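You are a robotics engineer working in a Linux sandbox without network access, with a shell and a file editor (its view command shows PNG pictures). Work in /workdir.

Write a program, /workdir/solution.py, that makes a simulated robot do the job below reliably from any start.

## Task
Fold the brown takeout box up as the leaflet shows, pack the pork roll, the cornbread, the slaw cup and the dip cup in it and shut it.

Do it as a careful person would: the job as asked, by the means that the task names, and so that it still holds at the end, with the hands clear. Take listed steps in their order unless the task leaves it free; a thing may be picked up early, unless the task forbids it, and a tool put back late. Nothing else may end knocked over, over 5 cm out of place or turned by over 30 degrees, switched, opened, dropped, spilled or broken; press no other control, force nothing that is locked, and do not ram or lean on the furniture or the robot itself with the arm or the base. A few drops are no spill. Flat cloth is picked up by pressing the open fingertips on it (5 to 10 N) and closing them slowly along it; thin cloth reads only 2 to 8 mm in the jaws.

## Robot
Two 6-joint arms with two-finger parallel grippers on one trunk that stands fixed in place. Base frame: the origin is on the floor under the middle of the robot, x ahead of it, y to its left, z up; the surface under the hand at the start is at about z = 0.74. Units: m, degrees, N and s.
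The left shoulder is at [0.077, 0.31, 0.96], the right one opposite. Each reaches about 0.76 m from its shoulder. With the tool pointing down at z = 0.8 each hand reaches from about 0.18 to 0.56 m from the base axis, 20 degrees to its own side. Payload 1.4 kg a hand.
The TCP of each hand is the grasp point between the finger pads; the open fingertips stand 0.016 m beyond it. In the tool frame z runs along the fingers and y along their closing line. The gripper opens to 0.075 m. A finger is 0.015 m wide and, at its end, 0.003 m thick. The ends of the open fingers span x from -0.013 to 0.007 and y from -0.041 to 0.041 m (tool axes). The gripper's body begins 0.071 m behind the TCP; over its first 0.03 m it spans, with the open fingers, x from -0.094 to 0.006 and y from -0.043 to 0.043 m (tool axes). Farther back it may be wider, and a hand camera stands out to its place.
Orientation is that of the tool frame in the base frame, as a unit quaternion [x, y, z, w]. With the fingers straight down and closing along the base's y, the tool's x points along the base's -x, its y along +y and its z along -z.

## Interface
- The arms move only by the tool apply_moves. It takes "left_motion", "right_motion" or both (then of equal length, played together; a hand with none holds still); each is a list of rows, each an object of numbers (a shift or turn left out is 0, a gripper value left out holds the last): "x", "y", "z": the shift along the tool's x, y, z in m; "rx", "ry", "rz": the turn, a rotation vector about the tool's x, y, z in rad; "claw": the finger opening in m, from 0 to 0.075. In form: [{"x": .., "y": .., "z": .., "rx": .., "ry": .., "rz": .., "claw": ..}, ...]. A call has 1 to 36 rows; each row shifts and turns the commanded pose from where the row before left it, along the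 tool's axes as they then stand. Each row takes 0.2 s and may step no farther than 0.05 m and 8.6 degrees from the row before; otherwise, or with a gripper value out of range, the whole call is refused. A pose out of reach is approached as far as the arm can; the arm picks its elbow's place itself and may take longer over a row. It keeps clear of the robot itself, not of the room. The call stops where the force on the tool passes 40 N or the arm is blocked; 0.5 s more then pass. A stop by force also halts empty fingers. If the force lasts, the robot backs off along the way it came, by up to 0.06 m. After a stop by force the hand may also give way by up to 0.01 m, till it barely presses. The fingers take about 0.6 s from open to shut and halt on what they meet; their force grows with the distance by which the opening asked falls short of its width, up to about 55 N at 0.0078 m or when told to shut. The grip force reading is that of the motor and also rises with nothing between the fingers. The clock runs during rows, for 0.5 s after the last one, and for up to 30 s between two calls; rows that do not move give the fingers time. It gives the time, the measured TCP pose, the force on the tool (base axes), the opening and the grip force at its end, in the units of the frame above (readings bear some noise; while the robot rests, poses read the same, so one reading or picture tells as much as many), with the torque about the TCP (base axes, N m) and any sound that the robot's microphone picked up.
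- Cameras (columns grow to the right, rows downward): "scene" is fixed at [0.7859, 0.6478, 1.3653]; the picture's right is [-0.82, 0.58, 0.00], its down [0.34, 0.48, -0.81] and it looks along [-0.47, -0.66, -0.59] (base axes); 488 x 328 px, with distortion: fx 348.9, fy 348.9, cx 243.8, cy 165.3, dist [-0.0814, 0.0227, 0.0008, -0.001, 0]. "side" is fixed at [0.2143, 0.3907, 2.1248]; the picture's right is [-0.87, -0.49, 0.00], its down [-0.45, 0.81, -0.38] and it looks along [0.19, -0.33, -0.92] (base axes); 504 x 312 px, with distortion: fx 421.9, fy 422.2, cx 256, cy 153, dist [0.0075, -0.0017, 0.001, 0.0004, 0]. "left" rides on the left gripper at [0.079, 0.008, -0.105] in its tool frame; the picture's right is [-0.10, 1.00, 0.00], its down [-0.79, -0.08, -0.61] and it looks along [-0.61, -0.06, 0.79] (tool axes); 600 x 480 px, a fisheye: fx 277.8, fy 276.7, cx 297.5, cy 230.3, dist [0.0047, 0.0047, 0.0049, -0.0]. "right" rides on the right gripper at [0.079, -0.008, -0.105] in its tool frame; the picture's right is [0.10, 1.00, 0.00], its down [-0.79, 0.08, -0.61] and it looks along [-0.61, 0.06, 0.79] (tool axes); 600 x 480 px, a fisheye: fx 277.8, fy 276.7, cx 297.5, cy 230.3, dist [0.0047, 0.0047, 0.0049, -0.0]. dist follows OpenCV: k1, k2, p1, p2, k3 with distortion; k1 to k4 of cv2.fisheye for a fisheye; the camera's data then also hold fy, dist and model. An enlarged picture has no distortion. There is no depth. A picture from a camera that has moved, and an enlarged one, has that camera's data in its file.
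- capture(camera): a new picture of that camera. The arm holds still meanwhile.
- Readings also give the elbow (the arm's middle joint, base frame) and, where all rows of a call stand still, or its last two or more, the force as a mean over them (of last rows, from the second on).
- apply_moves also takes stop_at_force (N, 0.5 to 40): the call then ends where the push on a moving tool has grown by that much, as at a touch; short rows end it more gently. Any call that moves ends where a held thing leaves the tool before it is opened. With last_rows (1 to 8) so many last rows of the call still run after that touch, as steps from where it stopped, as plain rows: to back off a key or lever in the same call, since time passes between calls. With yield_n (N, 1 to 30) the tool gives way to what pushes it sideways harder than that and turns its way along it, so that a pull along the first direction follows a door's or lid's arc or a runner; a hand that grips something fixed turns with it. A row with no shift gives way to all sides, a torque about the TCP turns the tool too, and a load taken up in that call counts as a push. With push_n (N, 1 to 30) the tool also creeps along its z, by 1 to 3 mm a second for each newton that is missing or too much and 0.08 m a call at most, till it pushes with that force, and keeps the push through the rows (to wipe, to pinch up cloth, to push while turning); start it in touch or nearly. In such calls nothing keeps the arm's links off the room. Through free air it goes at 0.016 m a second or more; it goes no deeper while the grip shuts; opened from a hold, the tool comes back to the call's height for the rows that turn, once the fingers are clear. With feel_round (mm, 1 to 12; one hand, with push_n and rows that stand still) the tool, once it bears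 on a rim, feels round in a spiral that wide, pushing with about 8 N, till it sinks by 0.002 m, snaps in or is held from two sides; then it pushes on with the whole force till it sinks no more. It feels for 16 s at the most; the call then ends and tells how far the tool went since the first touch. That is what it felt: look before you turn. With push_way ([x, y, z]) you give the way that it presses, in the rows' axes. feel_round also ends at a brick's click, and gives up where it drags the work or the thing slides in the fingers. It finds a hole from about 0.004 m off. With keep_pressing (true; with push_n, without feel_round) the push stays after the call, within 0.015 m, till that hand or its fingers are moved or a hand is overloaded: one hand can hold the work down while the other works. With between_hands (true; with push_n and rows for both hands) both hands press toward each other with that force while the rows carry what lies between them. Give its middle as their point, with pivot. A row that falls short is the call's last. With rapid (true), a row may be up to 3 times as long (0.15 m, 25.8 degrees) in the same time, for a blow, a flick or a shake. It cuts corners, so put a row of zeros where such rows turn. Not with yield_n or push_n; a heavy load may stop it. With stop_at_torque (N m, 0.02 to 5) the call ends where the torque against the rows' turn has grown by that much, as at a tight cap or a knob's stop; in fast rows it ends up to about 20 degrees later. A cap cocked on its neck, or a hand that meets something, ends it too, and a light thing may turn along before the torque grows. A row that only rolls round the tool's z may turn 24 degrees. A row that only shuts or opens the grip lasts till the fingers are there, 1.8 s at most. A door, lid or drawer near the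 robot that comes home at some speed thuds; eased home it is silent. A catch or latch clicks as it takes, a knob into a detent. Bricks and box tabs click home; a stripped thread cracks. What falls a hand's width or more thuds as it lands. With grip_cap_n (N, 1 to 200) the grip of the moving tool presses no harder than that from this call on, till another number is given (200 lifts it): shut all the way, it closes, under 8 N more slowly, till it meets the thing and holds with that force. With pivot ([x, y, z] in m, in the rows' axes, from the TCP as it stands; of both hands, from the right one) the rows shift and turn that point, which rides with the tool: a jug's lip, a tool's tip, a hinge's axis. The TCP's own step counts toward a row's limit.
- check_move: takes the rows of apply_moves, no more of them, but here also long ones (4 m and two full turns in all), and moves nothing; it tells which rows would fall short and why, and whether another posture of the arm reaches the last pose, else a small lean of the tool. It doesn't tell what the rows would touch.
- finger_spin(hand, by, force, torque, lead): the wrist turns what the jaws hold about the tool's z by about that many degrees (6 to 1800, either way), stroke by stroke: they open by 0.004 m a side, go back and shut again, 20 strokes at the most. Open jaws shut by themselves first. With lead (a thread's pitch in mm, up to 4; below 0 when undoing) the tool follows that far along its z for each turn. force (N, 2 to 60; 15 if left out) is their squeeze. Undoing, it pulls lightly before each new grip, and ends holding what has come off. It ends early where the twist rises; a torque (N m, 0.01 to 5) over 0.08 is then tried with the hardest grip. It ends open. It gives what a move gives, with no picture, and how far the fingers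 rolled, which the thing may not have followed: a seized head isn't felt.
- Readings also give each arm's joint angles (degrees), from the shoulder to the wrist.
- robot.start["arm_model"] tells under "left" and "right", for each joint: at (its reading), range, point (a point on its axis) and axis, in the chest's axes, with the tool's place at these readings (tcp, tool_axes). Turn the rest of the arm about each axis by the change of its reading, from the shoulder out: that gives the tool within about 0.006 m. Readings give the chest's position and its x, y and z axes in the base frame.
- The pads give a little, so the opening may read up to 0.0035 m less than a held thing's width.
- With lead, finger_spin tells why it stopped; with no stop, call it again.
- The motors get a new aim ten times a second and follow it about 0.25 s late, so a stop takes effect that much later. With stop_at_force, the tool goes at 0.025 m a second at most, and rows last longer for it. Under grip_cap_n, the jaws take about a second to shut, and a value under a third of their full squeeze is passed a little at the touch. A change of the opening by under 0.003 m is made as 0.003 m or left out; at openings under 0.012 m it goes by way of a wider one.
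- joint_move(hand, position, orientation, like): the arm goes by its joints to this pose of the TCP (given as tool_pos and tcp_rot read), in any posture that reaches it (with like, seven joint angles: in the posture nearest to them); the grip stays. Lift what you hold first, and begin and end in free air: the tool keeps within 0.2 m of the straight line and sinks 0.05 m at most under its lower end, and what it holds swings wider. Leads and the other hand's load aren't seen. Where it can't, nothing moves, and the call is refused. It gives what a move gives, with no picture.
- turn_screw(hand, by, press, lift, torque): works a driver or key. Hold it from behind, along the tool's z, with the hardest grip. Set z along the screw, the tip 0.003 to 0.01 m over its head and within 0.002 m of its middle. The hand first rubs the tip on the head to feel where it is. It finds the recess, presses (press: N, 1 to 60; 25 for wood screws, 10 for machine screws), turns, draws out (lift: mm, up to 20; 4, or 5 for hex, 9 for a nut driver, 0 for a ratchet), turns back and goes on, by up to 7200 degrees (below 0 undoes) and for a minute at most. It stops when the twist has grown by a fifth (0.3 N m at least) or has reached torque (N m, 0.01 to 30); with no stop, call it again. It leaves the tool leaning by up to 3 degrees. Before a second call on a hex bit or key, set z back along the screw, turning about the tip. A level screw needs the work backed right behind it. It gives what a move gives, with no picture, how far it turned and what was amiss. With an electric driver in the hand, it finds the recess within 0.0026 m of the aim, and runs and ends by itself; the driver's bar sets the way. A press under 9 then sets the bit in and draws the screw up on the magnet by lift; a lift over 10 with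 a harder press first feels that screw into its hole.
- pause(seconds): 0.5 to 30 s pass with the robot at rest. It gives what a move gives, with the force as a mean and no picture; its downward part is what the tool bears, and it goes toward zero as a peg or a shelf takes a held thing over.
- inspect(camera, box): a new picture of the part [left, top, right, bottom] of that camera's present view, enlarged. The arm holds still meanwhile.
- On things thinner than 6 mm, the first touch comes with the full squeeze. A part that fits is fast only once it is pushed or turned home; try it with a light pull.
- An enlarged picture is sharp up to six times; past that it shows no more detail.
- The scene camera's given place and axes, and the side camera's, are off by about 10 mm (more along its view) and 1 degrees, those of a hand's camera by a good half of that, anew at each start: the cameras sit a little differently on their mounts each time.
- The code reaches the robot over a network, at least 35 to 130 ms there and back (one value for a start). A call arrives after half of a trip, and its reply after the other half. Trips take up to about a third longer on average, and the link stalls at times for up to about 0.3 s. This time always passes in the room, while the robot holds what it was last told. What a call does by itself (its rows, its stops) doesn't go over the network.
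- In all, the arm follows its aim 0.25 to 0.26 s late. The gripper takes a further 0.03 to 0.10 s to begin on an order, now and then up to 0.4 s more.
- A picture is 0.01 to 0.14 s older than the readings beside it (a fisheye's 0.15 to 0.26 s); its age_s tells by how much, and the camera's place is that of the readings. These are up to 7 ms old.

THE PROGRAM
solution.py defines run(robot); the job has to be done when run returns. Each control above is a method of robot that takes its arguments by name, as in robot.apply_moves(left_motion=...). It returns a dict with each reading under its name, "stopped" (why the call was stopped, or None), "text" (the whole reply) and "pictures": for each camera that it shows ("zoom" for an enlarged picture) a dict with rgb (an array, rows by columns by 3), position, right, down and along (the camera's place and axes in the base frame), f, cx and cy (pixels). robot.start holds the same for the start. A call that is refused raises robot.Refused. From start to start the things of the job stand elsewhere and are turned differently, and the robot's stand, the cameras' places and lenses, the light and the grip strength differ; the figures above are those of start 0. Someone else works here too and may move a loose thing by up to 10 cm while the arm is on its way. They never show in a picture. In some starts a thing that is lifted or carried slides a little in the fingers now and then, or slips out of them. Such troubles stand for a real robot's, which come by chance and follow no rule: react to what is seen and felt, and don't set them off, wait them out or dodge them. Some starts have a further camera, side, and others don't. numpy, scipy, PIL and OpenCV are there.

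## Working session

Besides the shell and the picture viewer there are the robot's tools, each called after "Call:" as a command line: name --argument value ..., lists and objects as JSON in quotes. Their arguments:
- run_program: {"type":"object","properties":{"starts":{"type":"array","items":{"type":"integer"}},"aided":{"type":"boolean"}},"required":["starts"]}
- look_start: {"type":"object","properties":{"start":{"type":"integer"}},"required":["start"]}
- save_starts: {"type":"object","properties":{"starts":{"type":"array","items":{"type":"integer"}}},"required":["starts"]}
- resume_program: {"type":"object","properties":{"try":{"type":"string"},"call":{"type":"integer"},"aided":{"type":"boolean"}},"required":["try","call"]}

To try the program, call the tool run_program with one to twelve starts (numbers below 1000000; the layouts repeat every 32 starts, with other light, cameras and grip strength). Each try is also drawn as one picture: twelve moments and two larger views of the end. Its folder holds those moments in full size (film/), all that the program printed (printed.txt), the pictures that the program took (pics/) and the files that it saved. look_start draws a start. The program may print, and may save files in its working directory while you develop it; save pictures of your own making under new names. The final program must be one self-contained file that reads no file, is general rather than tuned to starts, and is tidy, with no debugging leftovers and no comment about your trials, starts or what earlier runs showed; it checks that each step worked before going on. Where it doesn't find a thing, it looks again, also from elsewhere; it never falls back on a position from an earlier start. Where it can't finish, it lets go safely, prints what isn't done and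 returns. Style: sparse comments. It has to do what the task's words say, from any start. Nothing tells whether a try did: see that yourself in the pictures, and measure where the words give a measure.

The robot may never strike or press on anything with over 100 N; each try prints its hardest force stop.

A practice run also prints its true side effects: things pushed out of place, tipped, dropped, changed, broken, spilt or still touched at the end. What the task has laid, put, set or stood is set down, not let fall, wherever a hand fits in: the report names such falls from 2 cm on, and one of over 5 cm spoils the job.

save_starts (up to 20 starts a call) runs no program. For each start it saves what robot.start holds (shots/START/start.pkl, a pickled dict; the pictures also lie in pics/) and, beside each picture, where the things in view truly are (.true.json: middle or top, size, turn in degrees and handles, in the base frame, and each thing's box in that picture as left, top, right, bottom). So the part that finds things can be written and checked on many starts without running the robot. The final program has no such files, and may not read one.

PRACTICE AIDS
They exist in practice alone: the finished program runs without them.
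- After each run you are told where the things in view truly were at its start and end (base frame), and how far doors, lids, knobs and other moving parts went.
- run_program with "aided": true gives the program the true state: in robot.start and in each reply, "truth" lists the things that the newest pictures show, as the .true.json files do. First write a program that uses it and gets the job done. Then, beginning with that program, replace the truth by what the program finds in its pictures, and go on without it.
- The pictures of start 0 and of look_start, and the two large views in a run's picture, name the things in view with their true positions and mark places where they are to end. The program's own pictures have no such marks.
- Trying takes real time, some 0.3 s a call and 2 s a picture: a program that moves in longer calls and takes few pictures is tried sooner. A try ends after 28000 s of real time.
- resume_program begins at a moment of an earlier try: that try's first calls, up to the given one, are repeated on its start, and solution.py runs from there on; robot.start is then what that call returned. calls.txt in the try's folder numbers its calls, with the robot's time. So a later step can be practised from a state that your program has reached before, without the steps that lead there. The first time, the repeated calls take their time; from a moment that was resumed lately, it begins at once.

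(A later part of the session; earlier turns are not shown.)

```bash
cd /workdir; cat src/d_arm.py src/e_plan.py
```

```text
CAL_SIGMA = np.array([1, 1.5, 2, 4, 3, 3] + [0.012] * 3 + [0.008] * 3 + [0.008, 0.008, 0.012] + [0.02] * 3 + [0.002, 0.001, 0.002] + [1.5, 1.5, 3, 3])


FRICTION = vec(0.28, 0.62, 0.46, 0.35, 0.35, 0.43)


class Arm:
    going = np.zeros(6)

    def __init__(self, robot, name):
        self.robot, self.name = robot, name
        self.cal = np.zeros(len(CAL_SIGMA))
        self.read(robot.start)
        self.cmd = self.raw
        self.claw = self.width
        p, R = told_pose(robot.start['pictures'][name])
        self.mount = self.raw[1].T @ (p - self.raw[0]), self.raw[1].T @ R
        self.views, self.tips = [], []
        self.bias, self.goal = np.zeros(6), self.raw

    def read(self, r):
        n = self.name
        if n + '_tool_pos' in r:
            R = Rot.from_quat(r[n + '_tcp_rot']).as_matrix()
            self.raw = np.array(r[n + '_tool_pos']) + R @ TIP, R
            self.force = np.array(r[n + '_wrist_force'])
            self.width = r[n + '_gripper_width']
            self.last = r

    def offsets(self, q, cal):
        """How far the joints truly stand from their readings."""
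        pts, R = links(self.name, q)
        mass, out = pts[4] - R @ vec(0.04, 0, 0.13), hor(q[..., 0])
        levers = [((mass - p) * way).sum(-1) for p, way in zip(pts, (out, out, out, np.cross(UP, out)))]
        return cal[:6] + np.stack([0 * levers[0], *levers, 0 * levers[0]], -1) * np.r_[0, cal[21:25], 0] / 0.3

    def mounted(self, points, cal):
        s = shoulder(self.name)
        return (points - s) @ expm(cal[9:12]).T + s + cal[6:9]

    def pose(self, q, cal=None):
        cal = self.cal if cal is None else cal
        p, R = fk(self.name, q + self.offsets(q, cal))
        return self.mounted(p + R @ cal[18:21], cal), expm(cal[9:12]) @ R

    def body(self, q, width=0.0):
        centres, radii = body(self.name, q + self.offsets(q, self.cal), width)
        return np.float32(self.mounted(centres, self.cal)), radii

    def true(self, reading):
        return self.pose(ik(self.name, *reading)[0])

    def solve(self, tip, R):
        """Joint readings that put the fingertip there, and the degrees left to the nearest limit."""
        cal, B, s = self.cal, expm(self.cal[9:12]), shoulder(self.name)
        q, reach = ik(self.name, (tip - cal[6:9] - s) @ B + s - B.T @ R @ cal[18:21], B.T @ R)
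        q = q - self.offsets(q - cal[:6], cal)
        return q, np.minimum(slack(q), reach * 600)

    def joints(self, tip, R):
        return self.solve(tip, R)[0]

    def lens(self, cal):
        p, R = self.mount
        return p + R @ cal[12:15] - cal[18:21], R @ expm(cal[15:18])

    def joints_of(self, pic):
        p, R = told_pose(pic)
        R = R @ self.mount[1].T
        return ik(self.name, p - R @ self.mount[0], R)[0]

    def camera(self, q, cal=None):
        cal = self.cal if cal is None else cal
        p, R = self.pose(q, cal)
        cp, cR = self.lens(cal)
        return p + R @ cp, R @ cR

    def tip_pixel(self, pic, y, cal, back=0.0):
        cp, cR = self.lens(cal)
        return project(pic, (vec(0.0055, y, -back) - cp) @ cR)

    @property
    def pos(self):
        return self.true(self.raw)[0]

    @property
    def aim(self):
        return self.true(self.cmd)

    @property
    def push(self):
        """Force that the soft joints put on the fingertip."""
        q = ik(self.name, *self.raw)[0]
        lag = wrap(ik(self.name, *self.cmd)[0] - q) - self.bias
        weight = vec(1, 1, 1, 4, 4, 4)
        J = jacobian(self.name, q)[:3].T
        return np.linalg.lstsq(J * weight[:, None], GAINS * np.radians(lag) * weight, rcond=None)[0]

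    def target(self, tip, R, force=(0, 0, 0), torque=(0, 0, 0), going=0):
        q = self.joints(tip, R)
        return fk(self.name, q + self.bias + going * FRICTION + np.degrees(jacobian(self.name, q).T @ np.r_[force, torque] / GAINS))

    def rows(self, way, step, turn, counts=None):
        """Rows through waypoints (tip, axes[, force, torque, claw, least rows]); None keeps the last."""
        rows, self.counts = [], []
        p, R = self.cmd
        q, going = self.joints(*self.goal), self.going
        for k, point in enumerate(way):
            tip, axes, force, torque, claw, least = tuple(point) + (None, None, ZERO, ZERO, None, 1)[len(point):]
            q, before = self.joints(tip, axes), q
            going = np.clip(going + wrap(q - before) / 0.25, -1, 1)
            p1, R1 = self.target(tip, axes, force, torque, going)
            p0, R0, rv = p, R, logm(R.T @ R1)
            shift = norm(p1 - R1 @ TIP - p0 + R0 @ TIP)
            n = max(least, int(np.ceil(max(shift / step, np.degrees(norm(rv)) / turn))))
            n = n if counts is None else counts[k]
            self.counts.append(n)
            for i in range(1, n + 1):
                pn, Rn = p0 + (p1 - p0) * i / n, R0 @ expm(rv * i / n)
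                d = R.T @ (pn - Rn @ TIP - p + R @ TIP)
                rows.append(dict(zip(('x', 'y', 'z', 'rx', 'ry', 'rz'), map(float, np.r_[d, rv / n]))))
                p, R = pn, Rn
            if claw is not None:
                rows[-n]['claw'] = self.claw = float(claw)
        self.next_going = going
        return rows, (p, R)

    def send(self, rows, **kw):
        self.short = False
        for i in range(0, len(rows), 36):
            r = self.robot.apply_moves(**{self.name + '_motion': rows[i:i + 36]}, **kw)
            self.read(r)
            if notes(r): log('NOTE', self.name, notes(r))
            self.short = bool(r['stopped']) or 'out of reach' in r['text']
            if self.short:
                self.cmd = self.raw
                return False
        return True

    def bearable(self, point):
        """The share of a waypoint's load under which the tool still counts as following."""
        tip, R, force, torque = point[:4]
        lag = norm(self.target(tip, R, force, torque)[0] - self.target(tip, R)[0])
        return min(1.0, 0.085 / max(lag, 1e-6))

    def path(self, way, step=0.03, turn=7.5, claw=None, hold=0, **kw):
        rows, end = self.rows(way, step, turn)
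        rows += [{} for _ in range(hold)]
        if claw is not None:
            rows[0]['claw'] = self.claw = float(claw)
        self.goal, self.going = way[-1][:2], self.next_going
        if self.send(rows, **kw):
            self.cmd = end
        return not self.short

    def grip(self, claw, cap=200, hold=2):
        self.claw = float(claw)
        return self.send([{'claw': self.claw}] + [{} for _ in range(hold)], grip_cap_n=cap)

    def go(self, tip, R=None, force=(0, 0, 0), torque=(0, 0, 0), **kw):
        return self.path([(tip, self.goal[1] if R is None else R, force, torque)], **kw)

    def by(self, d, **kw):
        return self.go(self.goal[0] + d, **kw)

    def settle(self, n=3, tol=0.0015):
        for _ in range(n):
            p, R = self.true(self.raw)
            if np.linalg.norm(self.goal[0] - p) < tol and np.linalg.norm(logm(self.goal[1] @ R.T)) < 0.015:
                break
            error = wrap(self.joints(*self.goal) - ik(self.name, *self.raw)[0])
            back = (error * self.going < 0) & (np.abs(error) > 0.1)
            self.bias = np.clip(self.bias + 0.9 * error * ~back, -2, 2)
            self.going = np.where(back, np.sign(error), self.going)
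            self.go(*self.goal)


def together(a, way_a, b, way_b, step=0.03, turn=7.5, **kw):
    """Both hands pass their waypoints at the same moments."""
    pairs = (a, way_a), (b, way_b)
    for arm, way in pairs:
        arm.rows(way, step, turn)
    counts = np.maximum(a.counts, b.counts)
    (rows_a, end_a), (rows_b, end_b) = (arm.rows(way, step, turn, counts) for arm, way in pairs)
    a.goal, b.goal, a.going, b.going = way_a[-1][:2], way_b[-1][:2], a.next_going, b.next_going
    for i in range(0, len(rows_a), 36):
        r = a.robot.apply_moves(**{a.name + '_motion': rows_a[i:i + 36], b.name + '_motion': rows_b[i:i + 36]}, **kw)
        a.read(r)
        b.read(r)
        if notes(r): log('NOTE', notes(r))
        a.short = b.short = bool(r['stopped']) or 'out of reach' in r['text']
        if a.short:
            a.cmd, b.cmd = a.raw, b.raw
            return False
    a.cmd, b.cmd = end_a, end_b
    return True


class Failed(Exception):
    pass


def postures(name, tip, tilts=(0, 10, 20, 30, 40, 50), step=20):
    """Tool axes all round, as seen from the shoulder."""
    az = azimuth(tip - shoulder(name))
    grid = np.array([(a, t, r) for t in tilts for a in np.arange(-180, 180, 360 / max(1, round(t * 0.6))) for r in range(-180, 180, step)], float)
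    return rz(az + grid[:, 0]) @ ry(-grid[:, 1]) @ rz(grid[:, 2] - grid[:, 0]) @ np.diag([-1.0, 1, -1])


def room(arm, q, box, things, touched=(), width=0.0):
    """Least distance from the arm to the table, the trunk, the things and the card that it isn't to touch."""
    C, r = arm.body(q, width)
    fingers, rest = (C[..., :FINGERS, :], r[:FINGERS]), (C[..., FINGERS:, :], r[FINGERS:])
    return np.min([slab_gap(*fingers, box.slabs(touched) + things), slab_gap(*rest, box.slabs() + things + TRUNK),
                   (C[..., 32:, 2] - r[32:]).min(-1) - TABLE - CARD], 0)


def guarded(arm, q, width=0.0):
    """Room to the trunk as the robot's own guard reckons it from the asked angles."""
    return slab_gap(*coarse(*body(arm.name, q, width)), TRUNK) - 0.006


def cloud(arm, q, asked, width=0.0):
    """All the room that the arm takes at these joint angles, as one set of balls."""
    parts = [coarse(*arm.body(np.reshape(q, (-1, 6)), width)), coarse(*body(arm.name, np.reshape(asked, (-1, 6)), width))]
    centres = np.concatenate([part[0] for part in parts])
    return centres.reshape(-1, 3), np.tile(parts[0][1], len(centres))


def merit(lee, gap):
    return np.minimum(np.minimum(lee / 14, gap / 0.012), 1)


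def rate(arm, moments, things):
    """Merit of each posture along moments of (tips, axes, force, box, panels that may be touched, opening)."""
    lee, angles = 99, []
    for tips, Rs, force, *_ in moments:
        q, left = arm.solve(tips, Rs)
        angles.append((q, loaded(arm.name, q, force)))
        lee = np.minimum(lee, np.minimum(left, slack(angles[-1][1]) + 3))
    gap = np.where(lee > 5, 1.0, -1.0)
    for (q, asked), (*_, box, touched, width) in zip(angles, moments):
        ok = gap > 0.002
        if ok.any():
            gap[ok] = np.min([gap[ok], room(arm, q[ok], box, things, touched, width), guarded(arm, asked[ok], width)], 0)
    return merit(lee, gap)


def route(arm, q0, q1, box, things, other, width):
    """Joint angles along a free way from q0 to q1."""
    def margin(q):
        return np.min([room(arm, q, box, things, (), width) / 0.025, guarded(arm, q, width) / 0.015, slack(q) / 5,
                       ball_gap(*coarse(*body(arm.name, q, width)), *other) / 0.04, (arm.pose(q)[0][..., 2] - TABLE) / 0.03], 0)

    def along(corners, n):
        f = (np.arange(1, n + 1) / n)[:, None]
        legs = corners[..., :-1, None, :] * (1 - f) + corners[..., 1:, None, :] * f
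        return legs.reshape(*corners.shape[:-2], -1, 6)

    def cost(corners):
        return np.abs(np.diff(corners, axis=-2) * [1.6, 1.6, 1.2, 1, 1, 1]).max(-1).sum(-1)

    need = min(1.0, 0.85 * margin(np.array([q0, q1])).min())
    rng = np.random.default_rng(0)
    best = -np.inf, None
    for spread in (0, 8, 16, 30):
        n = 120 if spread else 1
        shift = rng.normal(size=(n, 1, 6)) * [0.7, 0.7, 0.7, 1.5, 1.5, 2] + [0, -0.8, 0, 0.8, 0, 0]
        vias = q0 + (q1 - q0) * np.sort(rng.uniform(size=(n, 2, 1)), 1) + spread * (shift + 0.4 * rng.normal(size=(n, 2, 6)))
        ways = np.concatenate([np.tile(q0, (n, 1, 1)), vias, np.tile(q1, (n, 1, 1))], 1)
        ways = ways[np.argsort(cost(ways))]
        rough = margin(along(ways, 3)).min(-1)
        for i in np.argsort(-np.minimum(rough, need), kind='stable')[:8]:
            m = margin(along(ways[i], 14)).min()
            if m > best[0]:
                best = m, ways[i]
            if m >= need:
                return along(ways[i], 14)
    if best[0] < min(0.4, need - 0.2):
        raise Failed(f'no free way for the {arm.name} arm')
    return along(best[1], 14)


def thin(arm, way):
    """Poses along the way, one row apart."""
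    tips, Rs = fk(arm.name, way)
    turn = np.degrees(np.arccos(np.clip((np.einsum('nij,nij->n', Rs[1:], Rs[:-1]) - 1) / 2, -1, 1)))
    done = np.r_[0, np.cumsum(np.maximum(norm(np.diff(tips, axis=0)) / 0.04, turn / 7.5) + 1e-9)]
    marks = np.linspace(0, done[-1], int(done[-1]) + 2)[1:]
    return list(zip(*arm.pose(np.stack([np.interp(marks, done, j) for j in way.T], 1))))


def finger_edges():
    depth = np.arange(0, 60, 2.0)
    half = np.interp(depth, (0, 28, 68), (2, 6.5, 23.5))
    return np.array([(x, s * h, -d) for d, h in zip(depth, half) for x in (6, -7 - 0.93 * d) for s in (1, -1)]) / 1000


EDGES = finger_edges()


def standoff(slab, P, away, Rs, edges=EDGES):
    """How far from P the shut fingers must stand to just touch the slab."""
    middle, R, half = slab
    Q = np.moveaxis((P[..., None, :] - middle + edges @ np.swapaxes(Rs, -1, -2)) @ R, -1, 0)
    v = away @ R + 1e-9
    ends = [(-q / k - abs(h / k), -q / k + abs(h / k)) for q, k, h in zip(Q, v, half)]
    enter, leave = np.max([e[0] for e in ends], 0), np.min([e[1] for e in ends], 0)
    return np.where(leave > enter, leave, -0.03).max(-1)


class Touch:
    """One moment of a push on a panel's outer face, with a thrust toward its hinge."""

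    def __init__(self, box, name, radius, along, force, thrust=0.0, width=0.0, lead=0.0):
        self.box, self.name, self.radius, self.width, self.thrust, self.lead = box, name, radius, width, thrust, lead
        O, M = box.hinge(name)
        self.P = O + M @ vec(radius, along, 0)
        self.away = unit(vec(*-M[:2, 2], max(-M[2, 2], 0)))
        self.force = M @ vec(-thrust, 0, force)
        self.turn = expm(unit(np.cross(UP, self.away)) * np.radians(lead))

    def level(self, Rs):
        return self.P + UP * np.maximum(0, TABLE + 0.0015 + lowest(Rs) - self.P[2])[..., None]

    def tips(self, Rs):
        P = self.level(Rs)
        return P + self.away * standoff(self.box.slab(self.name), P, self.away, Rs)[..., None]

    def flaw(self, Rs, tips):
        """Loss of merit where the fingers bear too near the hinge or far above their tips."""
        further, P = self.box.bent({self.name: self.box.angles[self.name] + 12}), self.level(Rs)
        d = (tips - P) @ self.away
        if self.lead:
            return 15 * (d - standoff(self.box.slab(self.name), P, self.away, Rs, EDGES[:20])) + 6 * np.abs(d)
        lever = (d - standoff(further.slab(self.name), P, self.away, Rs)) / np.radians(12)
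        return 6 * np.abs(d) + (0 if self.thrust else np.maximum(0, 1 - lever / self.radius / 0.7))


class Sweep:
    """Shut fingers carry a panel through its touches."""

    def __init__(self, touches, touched=()):
        self.touches, self.touched = touches, touched or (touches[0].name,)

    def postures(self, hand, middle):
< truncated lines 349-402 >
...] + self.outward(Rs)


class Rollover(Sweep):
    """One finger carries the front wall up and the inner wall over; the other closes on the wall from outside."""

    def __init__(self, box, along):
        now = [box.angles[n] for n in CHAIN]
        overlap = span('top') * sind(sum(now))
        touches = []
        for front in (0, 8, 22, 38, 55, 72, 90):
            state = np.maximum((front, 27, 4), now) if front else now
            radius = span('inner') - overlap / sind(min(sum(state), 55))
            touches.append(Straddle(box.bent(dict(zip(CHAIN, state))), 'inner', radius, along, 1.5 * (front > 0), 0.8, 0, 35))
        again = (((55, 22, 2), 32, 0, 0, 30), ((45, 22, 2), 20, 0, 0, 30), ((62, 24, 3), 20, 0, 1, 25), ((78, 26, 4), 21, 30, 2, 15), ((90, 35, 6), 23, 52, 3.5, 5))
        for state, radius, width, force, lead in again:
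            touches.append(Straddle(box.bent(dict(zip(CHAIN, state))), 'inner', radius / 1000, along, force, 0, width / 1000, lead))
        sinking = ((27, -19, 52, 3), (32, -5, 46, 6), (32, 8, 38, 9), (30, 22, 35, 9), (29, 35, 34, 8))
        touches += [Saddle(box, along, inside / 1000, below / 1000, width / 1000, load) for inside, below, width, load in sinking]
        self.clamp = Saddle(box, along, 0.0085, 0.035, 0.01, 0)
        super().__init__(touches, CHAIN + ('near front ear', 'far front ear'))

    def postures(self, hand, middle):
        yaw, roll, pitch = (a.ravel() for a in np.meshgrid((-8, 0, 8, 172, 180, 188), (-8, 0, 8), np.arange(-40, 41, 8.0)))
        return self.touches[0].box.R @ rx(roll) @ ry(pitch) @ rz(yaw) @ frame(-UP, vec(1, 0, 0))


class Grip:
    """One moment at which the fingers hold a panel by its faces and turn with it."""

    def __init__(self, box, name, spot, start, swivel=0.6):
        O, M = box.hinge(name)
        turn = M @ start.hinge(name)[1].T
        self.box, self.name, self.force, self.width = box, name, ZERO, 0.03 if box is start else 0.012
        self.P, self.away, self.turn = O + M @ spot, M[:, 0], expm(-swivel * (logm(turn) @ M[:, 2]) * M[:, 2]) @ turn

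    def tips(self, Rs):
        return self.P + 0 * Rs[..., 0]

    def flaw(self, Rs, tips):
        return 0 * tips[:, 0]


class Haul(Sweep):
    def __init__(self, boxes, name, spot, touched=(), swivel=0.6):
        super().__init__([Grip(box, name, spot, boxes[0], swivel) for box in boxes], touched)

    def postures(self, hand, middle):
        pitch, flip = (a.ravel() for a in np.meshgrid(np.arange(-63, 64, 7.0), (1, -1)))
        first = self.touches[0]
        return first.box.hinge(first.name)[1] @ rz(pitch) @ frame(vec(-1, 0, 0), np.multiply.outer(flip, vec(0, 1, 0)))


def pin_options(arm, spots, boxes, things, load, pull):
    """Poses in which shut fingers can hold the card down: merit, tips, axes and balls."""
    Rs = [postures(arm.name, spot, step=30) for spot in spots]
    tips = np.concatenate([spot + UP * lowest(R)[:, None] for spot, R in zip(spots, Rs)])
    Rs = np.concatenate(Rs)
    force = pull - UP * load
    score = rate(arm, [(tips - Rs[..., 2] * 0.04, Rs, ZERO, boxes[0], (), 0)] + [(tips, Rs, force, b, (), 0) for b in boxes], things)
    tips, Rs, score = tips[score > 0.3], Rs[score > 0.3], score[score > 0.3]
    q = arm.joints(tips, Rs)
    asked = loaded(arm.name, q, force)
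    lag = norm(fk(arm.name, asked)[0] - fk(arm.name, q)[0])
    score = score - 2 * lag - 20 * np.maximum(0, lag - 0.08)
    keep = np.argsort(-score)[:900]
    centres, radii = coarse(*body(arm.name, np.stack([q, asked], 1)[keep]))
    return score[keep], tips[keep], Rs[keep], centres, radii


def crowding(apart):
    return np.minimum(0, apart / 0.045 - 1) * 1.2


def plan_pair(arms, sweeps, spots, things, load):
    """Plans, the best first, for one hand to sweep while the other holds the card down."""
    plans = []
    touches = sweeps[0].touches
    boxes = [touches[k].box for k in (0, len(touches) // 2, -1)]
    pull = capped(-max((t.force * [1, 1, 0] for t in touches), key=norm), 0.45 * load)
    best = -1
    for arm in arms:
        options = [(*o, sweep) for sweep in sweeps for o in sweep.options(arm, things)] if best < 0.7 else []
        options = sorted((o for o in options if o[0] > best), key=lambda o: -o[0])[:16]
        if not options:
            continue
        held, tips, Rs, centres, radii = pin_options(arm.other, spots, boxes, things, load, pull)
        for score, R, entry, balls, sweep in options if len(held) else []:
            twist = np.max([np.abs(np.cross(t.P - tips, t.force)[:, 2]) for t in sweep.touches], 0)
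            total = np.minimum(held, score) + 0.2 * (held + score - 2) - 0.6 * twist
            if total.max() < best - 0.1:
                continue
            bound = total + crowding(ball_gap(*bulk(centres[:, 1], radii), *bulk(*balls)))
            order, top = np.argsort(-bound), None
            for part in np.split(order[:240], range(20, min(240, len(order)), 20)):
                if top and bound[part[0]] < max(top[0] + 0.02, best - 0.1):
                    break
                apart = ball_gap(centres[part], radii, *balls).min(-1)
                both = total[part] + crowding(apart)
                k = np.argmax(both)
                if not top or both[k] > top[0]:
                    top = both[k], arm, sweep, R, entry, tips[part[k]], Rs[part[k]], apart[k], score, held[part[k]]
            plans.append(top)
            best = max(best, top[0])
    return sorted(plans, key=lambda p: -p[0])


WIDE = 0.075


class Bite:
    """One finger stands inside the crease while the other takes the panel from outside and rolls it up about the first."""

    def __init__(self, box, name, along, pitch, flip, top, behind=0.046):
        O, self.M = box.bent({name: 0}).hinge(name)
        self.box, self.name, self.top, self.length = box, name, top, span(name)
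        self.behind = min(behind, WIDE - 0.007 - self.length * cosd(box.angles[name]))
        self.foot = O + self.M @ vec(-self.behind, 0, CARD / 2) + np.multiply.outer(along, self.M[:, 1])
        self.stance = rx(pitch) @ frame(-UP, np.multiply.outer(flip, vec(0, 1, 0)))
        self.corner = np.where(pitch * flip < 0, 0.005, -0.006) * np.minimum(1, np.abs(pitch) / 5)

    def point(self, roll, width, lift=0.0, down=0.0, inward=0.0, share=0.0, twist=0.0):
        R = self.M @ ry(-roll) @ self.stance
        across = self.M @ ry(-roll) @ vec(width / 2 + 0.001, 0, 0)
        corner = R[..., 0] * self.corner[..., None]
        force = self.M @ vec(-inward, 0, -down)
        torque = np.cross(corner + across * (2 * share - 1), force) - self.M[:, 1] * twist
        return self.foot + UP * lift + across - corner, R, force, torque

    def slip(self, arm, roll):
        """How far the inner finger stands from its place."""
        return (arm.pos - self.point(roll, arm.width)[0]) * [1, 1, 0]

    def width(self, roll, angle):
        return self.behind * cosd(roll) + self.length * max(0, cosd(angle - roll)) + CARD / 2

    def carried(self, roll, start, angle):
        """The panel's angle at this roll if its edge stays where the finger took it."""
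        height = self.length * sind(angle - start) + self.behind * (sind(roll) - sind(start))
        return roll + np.degrees(np.arcsin(min(height / self.length, 0.75)))

    def shown(self, roll, width):
        return roll + np.degrees(np.arccos(np.clip((width - self.behind * cosd(roll)) / self.length, 0, 1)))

    def moments(self):
        box, name, angle = self.box, self.name, self.box.angles[self.name]
        poses = [(-2, WIDE, 0.02 + self.length * sind(angle), 0), (-2, WIDE, 0, 12), (0, self.width(0, 90), 0, 12),
                 (self.top / 2, 0.06, 0, 12), (self.top, WIDE, 0, 10), (self.top, self.width(self.top, 130), 0, 12)]
        return [(*self.point(*pose)[:3], box, [name] + [n for n in PANELS if PANELS[n][0] == name], pose[1]) for pose in poses]


def plan_bite(arms, box, name, things, alongs, behind=0.046):
    along, pitch, flip = (a.ravel() for a in np.meshgrid(alongs, np.arange(-40, 41, 8.0), (1, -1)))
    best = -np.inf, None, None
    for arm in arms:
        for top in (40, 34, 28):
            score = rate(arm, Bite(box, name, along, pitch, flip, top, behind).moments(), things) - np.abs(pitch) / 150 - np.abs(along - np.mean(alongs)) + top / 50 - 0.8
            i = np.argmax(score)
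            if score[i] > best[0]:
                best = score[i], arm, Bite(box, name, along[i], pitch[i], flip[i], top, behind), vec(along[i] * 1000, pitch[i], flip[i], top)
    return best


def between(box, goal, share):
    return Box(*(box.c + (goal.c - box.c) * share)[:2], box.yaw + wrap(goal.yaw - box.yaw) * share, box.angles)


def plan_drag(arms, box, goal, spots, things, load):
    """The hand, spot and axes (both in the box's frame) with which the open fingers can drag the card to the goal."""
    yaw, pitch = (a.ravel() for a in np.meshgrid(np.arange(0, 360, 15.0), np.arange(-40, 41, 10.0)))
    stances = rz(yaw) @ ry(pitch) @ frame(-UP, vec(1, 0, 0))
    best = -np.inf, None, None, None
    for arm in arms:
        for spot in spots:
            force = unit(goal.w(spot) - box.w(spot)) * load * 0.55 - UP * load
            moments = []
            for share, lift, f in ((0, 0.05, ZERO), (0, 0, force), (0.5, 0, force), (1, 0, force), (1, 0.05, ZERO)):
                b = between(box, goal, share)
                moments.append((b.w(spot) + UP * (lift + lowest(b.R @ stances))[:, None], b.R @ stances, f, b, (), WIDE))
            score = rate(arm, moments, things) - np.abs(pitch) / 200 - norm(spot[:2] - vec(0, 0.05))
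            i = np.argmax(score)
            if score[i] > best[0]:
                best = score[i], arm, spot, stances[i]
    return best


def wall_sweep(box, name, along, press=16):
    start, length = box.angles[name], span(name)
    angles = np.linspace(start, 136, max(4, int((136 - start) / 14)))
    touches = [Touch(box.bent({name: a}), name, length - np.interp(a, (15, 25, 45, 100, 125), (0.05, 0.032, 0.019, 0.015, 0.01)), along,
                     np.interp(a - start, (0, 15, 100), (0.5, 1.2, 2.5)), np.interp(a, (30, 65), (3, 0))) for a in angles]
    return Sweep(touches + [Touch(box.bent({name: 146}), name, length - 0.01, along, press)])


def tuck_sweep(box, name, along, top):
    start, length = box.angles[name], span(name)
    angles = np.r_[np.arange(start, 55, 12), np.linspace(max(65, start), top, int((top - 35) / 17))]
    return Sweep([Touch(box.bent({name: a}), name, length - np.interp(a, (15, 25, 45, 100), (0.042, 0.03, 0.017, 0.013)), along,
                        np.interp(a - start, (0, 15, 100), (0.5, 1.2, 3.5)), np.interp(a, (30, 65), (4.5, 0))) for a in angles])


def lid_touch(box, back, lid, along):
    total = back + lid
    radius = span('lid') - 0.025 / sind(np.clip(total, 20, 65)) - np.interp(lid, (20, 66), (0, 0.035))
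    return Touch(box.bent({'back': back, 'lid': lid}), 'lid', radius, along, 1, np.interp(total, (100, 130), (0, -0.5)), lead=np.interp(total, (60, 110), (25, 0.1)))


def lid_sweep(box, along):
    now = box.angles['back'], box.angles['lid']
    states = [now] + [(a, max(now[1], a / 10)) for a in np.arange(now[0] + 12, 84, 13)] + [(89, 10), (90, 25), (90, 40), (90, 55), (90, 67)]
    return Sweep([lid_touch(box, *state, along) for state in states], ('lid', 'flap'))


class Cage:
    """One of the open fingers on the lid, that far behind its front edge, and the other before the flap."""

    def __init__(self, box, along, behind, slant, width, push=0.0, press=0.0):
        O, M = box.bent({'flap': 0}).hinge('flap')
        self.box, self.name, self.width, self.thrust = box, 'flap', width, 0
        self.P = O + M @ vec(sind(slant) * width / 2 - behind, along, cosd(slant) * width / 2 - CARD / 2)
        self.away, self.force, self.inward = -M[:, 2], M @ vec(-push, 0, press), -M[:, 0]
        self.turn = M @ ry(slant - 90)

    def tips(self, Rs):
        return self.P - self.turn[:, 2] * jut(Rs, self.turn[:, 2])[..., None]

    def flaw(self, Rs, tips):
        return 0 * tips[:, 0]


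class Tuck(Sweep):
    def __init__(self, box, along):
        rest, width = box.angles['flap'], 0.054

        def cage(back, lid, flap, spare, push, press=0.0):
            slant = np.degrees(np.arccos((0.029 * sind(flap) + CARD / 2) / width))
            behind = width * sind(slant) - 0.029 * cosd(flap) - CARD / 2 - spare
            return Cage(box.bent({'back': back, 'lid': lid + 90 - back, 'flap': flap}), along, behind, slant, width, push, press)

        touches = [cage(90, 67, rest, 0.005, 0), cage(86, 67, rest, 0.001, 0, 0.3)]
        touches += [cage(86, 67, rest + (108 - rest) * f, 0, 4 * f) for f in (0.35, 0.7, 1)] + [cage(86, lid, 108, 0, 4, 0.5) for lid in (72, 78)]
        touches += [Cage(box.bent({'back': 88, 'lid': lid + 2, 'flap': 93}), along, 0.045, lid + 5, WIDE, 0, press) for lid, press in ((79, 1), (84, 3), (91, 7))]
        super().__init__(touches, ('flap', 'lid') + CHAIN)

    def postures(self, hand, middle):
        pitch, flip = (a.ravel() for a in np.meshgrid(np.arange(-40, 41, 8.0), (1, -1)))
        return rx(pitch) @ frame(UP, np.multiply.outer(flip, vec(0, 1, 0)))


class Stop(Touch):
    """Shut fingers pressed on the table against the foot of the back wall."""

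    def __init__(self, box, along, force):
        super().__init__(box.bent({'back': 86, 'lid': 71}), 'back', 0.003, along, 0)
        self.force = force

    def flaw(self, Rs, tips):
        return 6 * np.abs((tips - self.P) @ self.away)


def ear_sweep(box, name, lead, top=150):
    side = np.sign(box.hinge(name)[1][2, 1])
    angles = np.linspace(box.angles[name], top, 8)
    return Sweep([Touch(box.bent({name: a}), name, 0.044, -side * 0.012, np.interp(a - angles[0], (0, 30, 150), (0, 0.5, 0.8)), lead=lead) for a in angles])


def grid(box, xs, ys):
    return [box.w(x, y, CARD) for x in xs for y in ys]


def wall_job(box, name):
    return [wall_sweep(box, name, a) for a in (-0.03, 0, 0.03)], grid(box, (-0.04, 0.04), (-0.17, -0.13, -0.06, 0, 0.13, 0.2)), 10


def ear_job(box, name):
    return [ear_sweep(box, name, lead) for lead in (12, 1)], grid(box, (-0.05, 0.05), (-0.18, -0.12, -0.05, 0.05, 0.12, 0.2)), 8


def front_job(box, name):
    return [Rollover(box, a) for a in (-0.02, 0, 0.02)], grid(box, (-0.05, 0, 0.05), (0, 0.03, 0.06)), 10


def wing_job(box, name):
    return [tuck_sweep(box, name, a, 165) for a in (-0.02, 0, 0.02)], grid(box, (-0.04, 0, 0.04), (0.17, 0.2, 0.23, 0.27)), 12


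def flap_job(box, name):
    return [tuck_sweep(box, name, a, 108) for a in (-0.02, 0, 0.02)], grid(box, (-0.04, 0, 0.04), (0.17, 0.2, 0.23)), 12


def lid_job(box, name):
    boxes = [box] + [box.bent({'back': a, 'lid': a / 10}) for a in (10, 20, 32, 45, 58)]
    hauls = [Haul(boxes, wing, vec(0.028, side * a, 0), (wing,), 0.8) for wing, side in (('near wing', 1), ('far wing', -1)) for a in (-0.03, -0.01)]
    return hauls, grid(box, (-0.05, 0, 0.05), (-0.03, 0, 0.03)), 10
```

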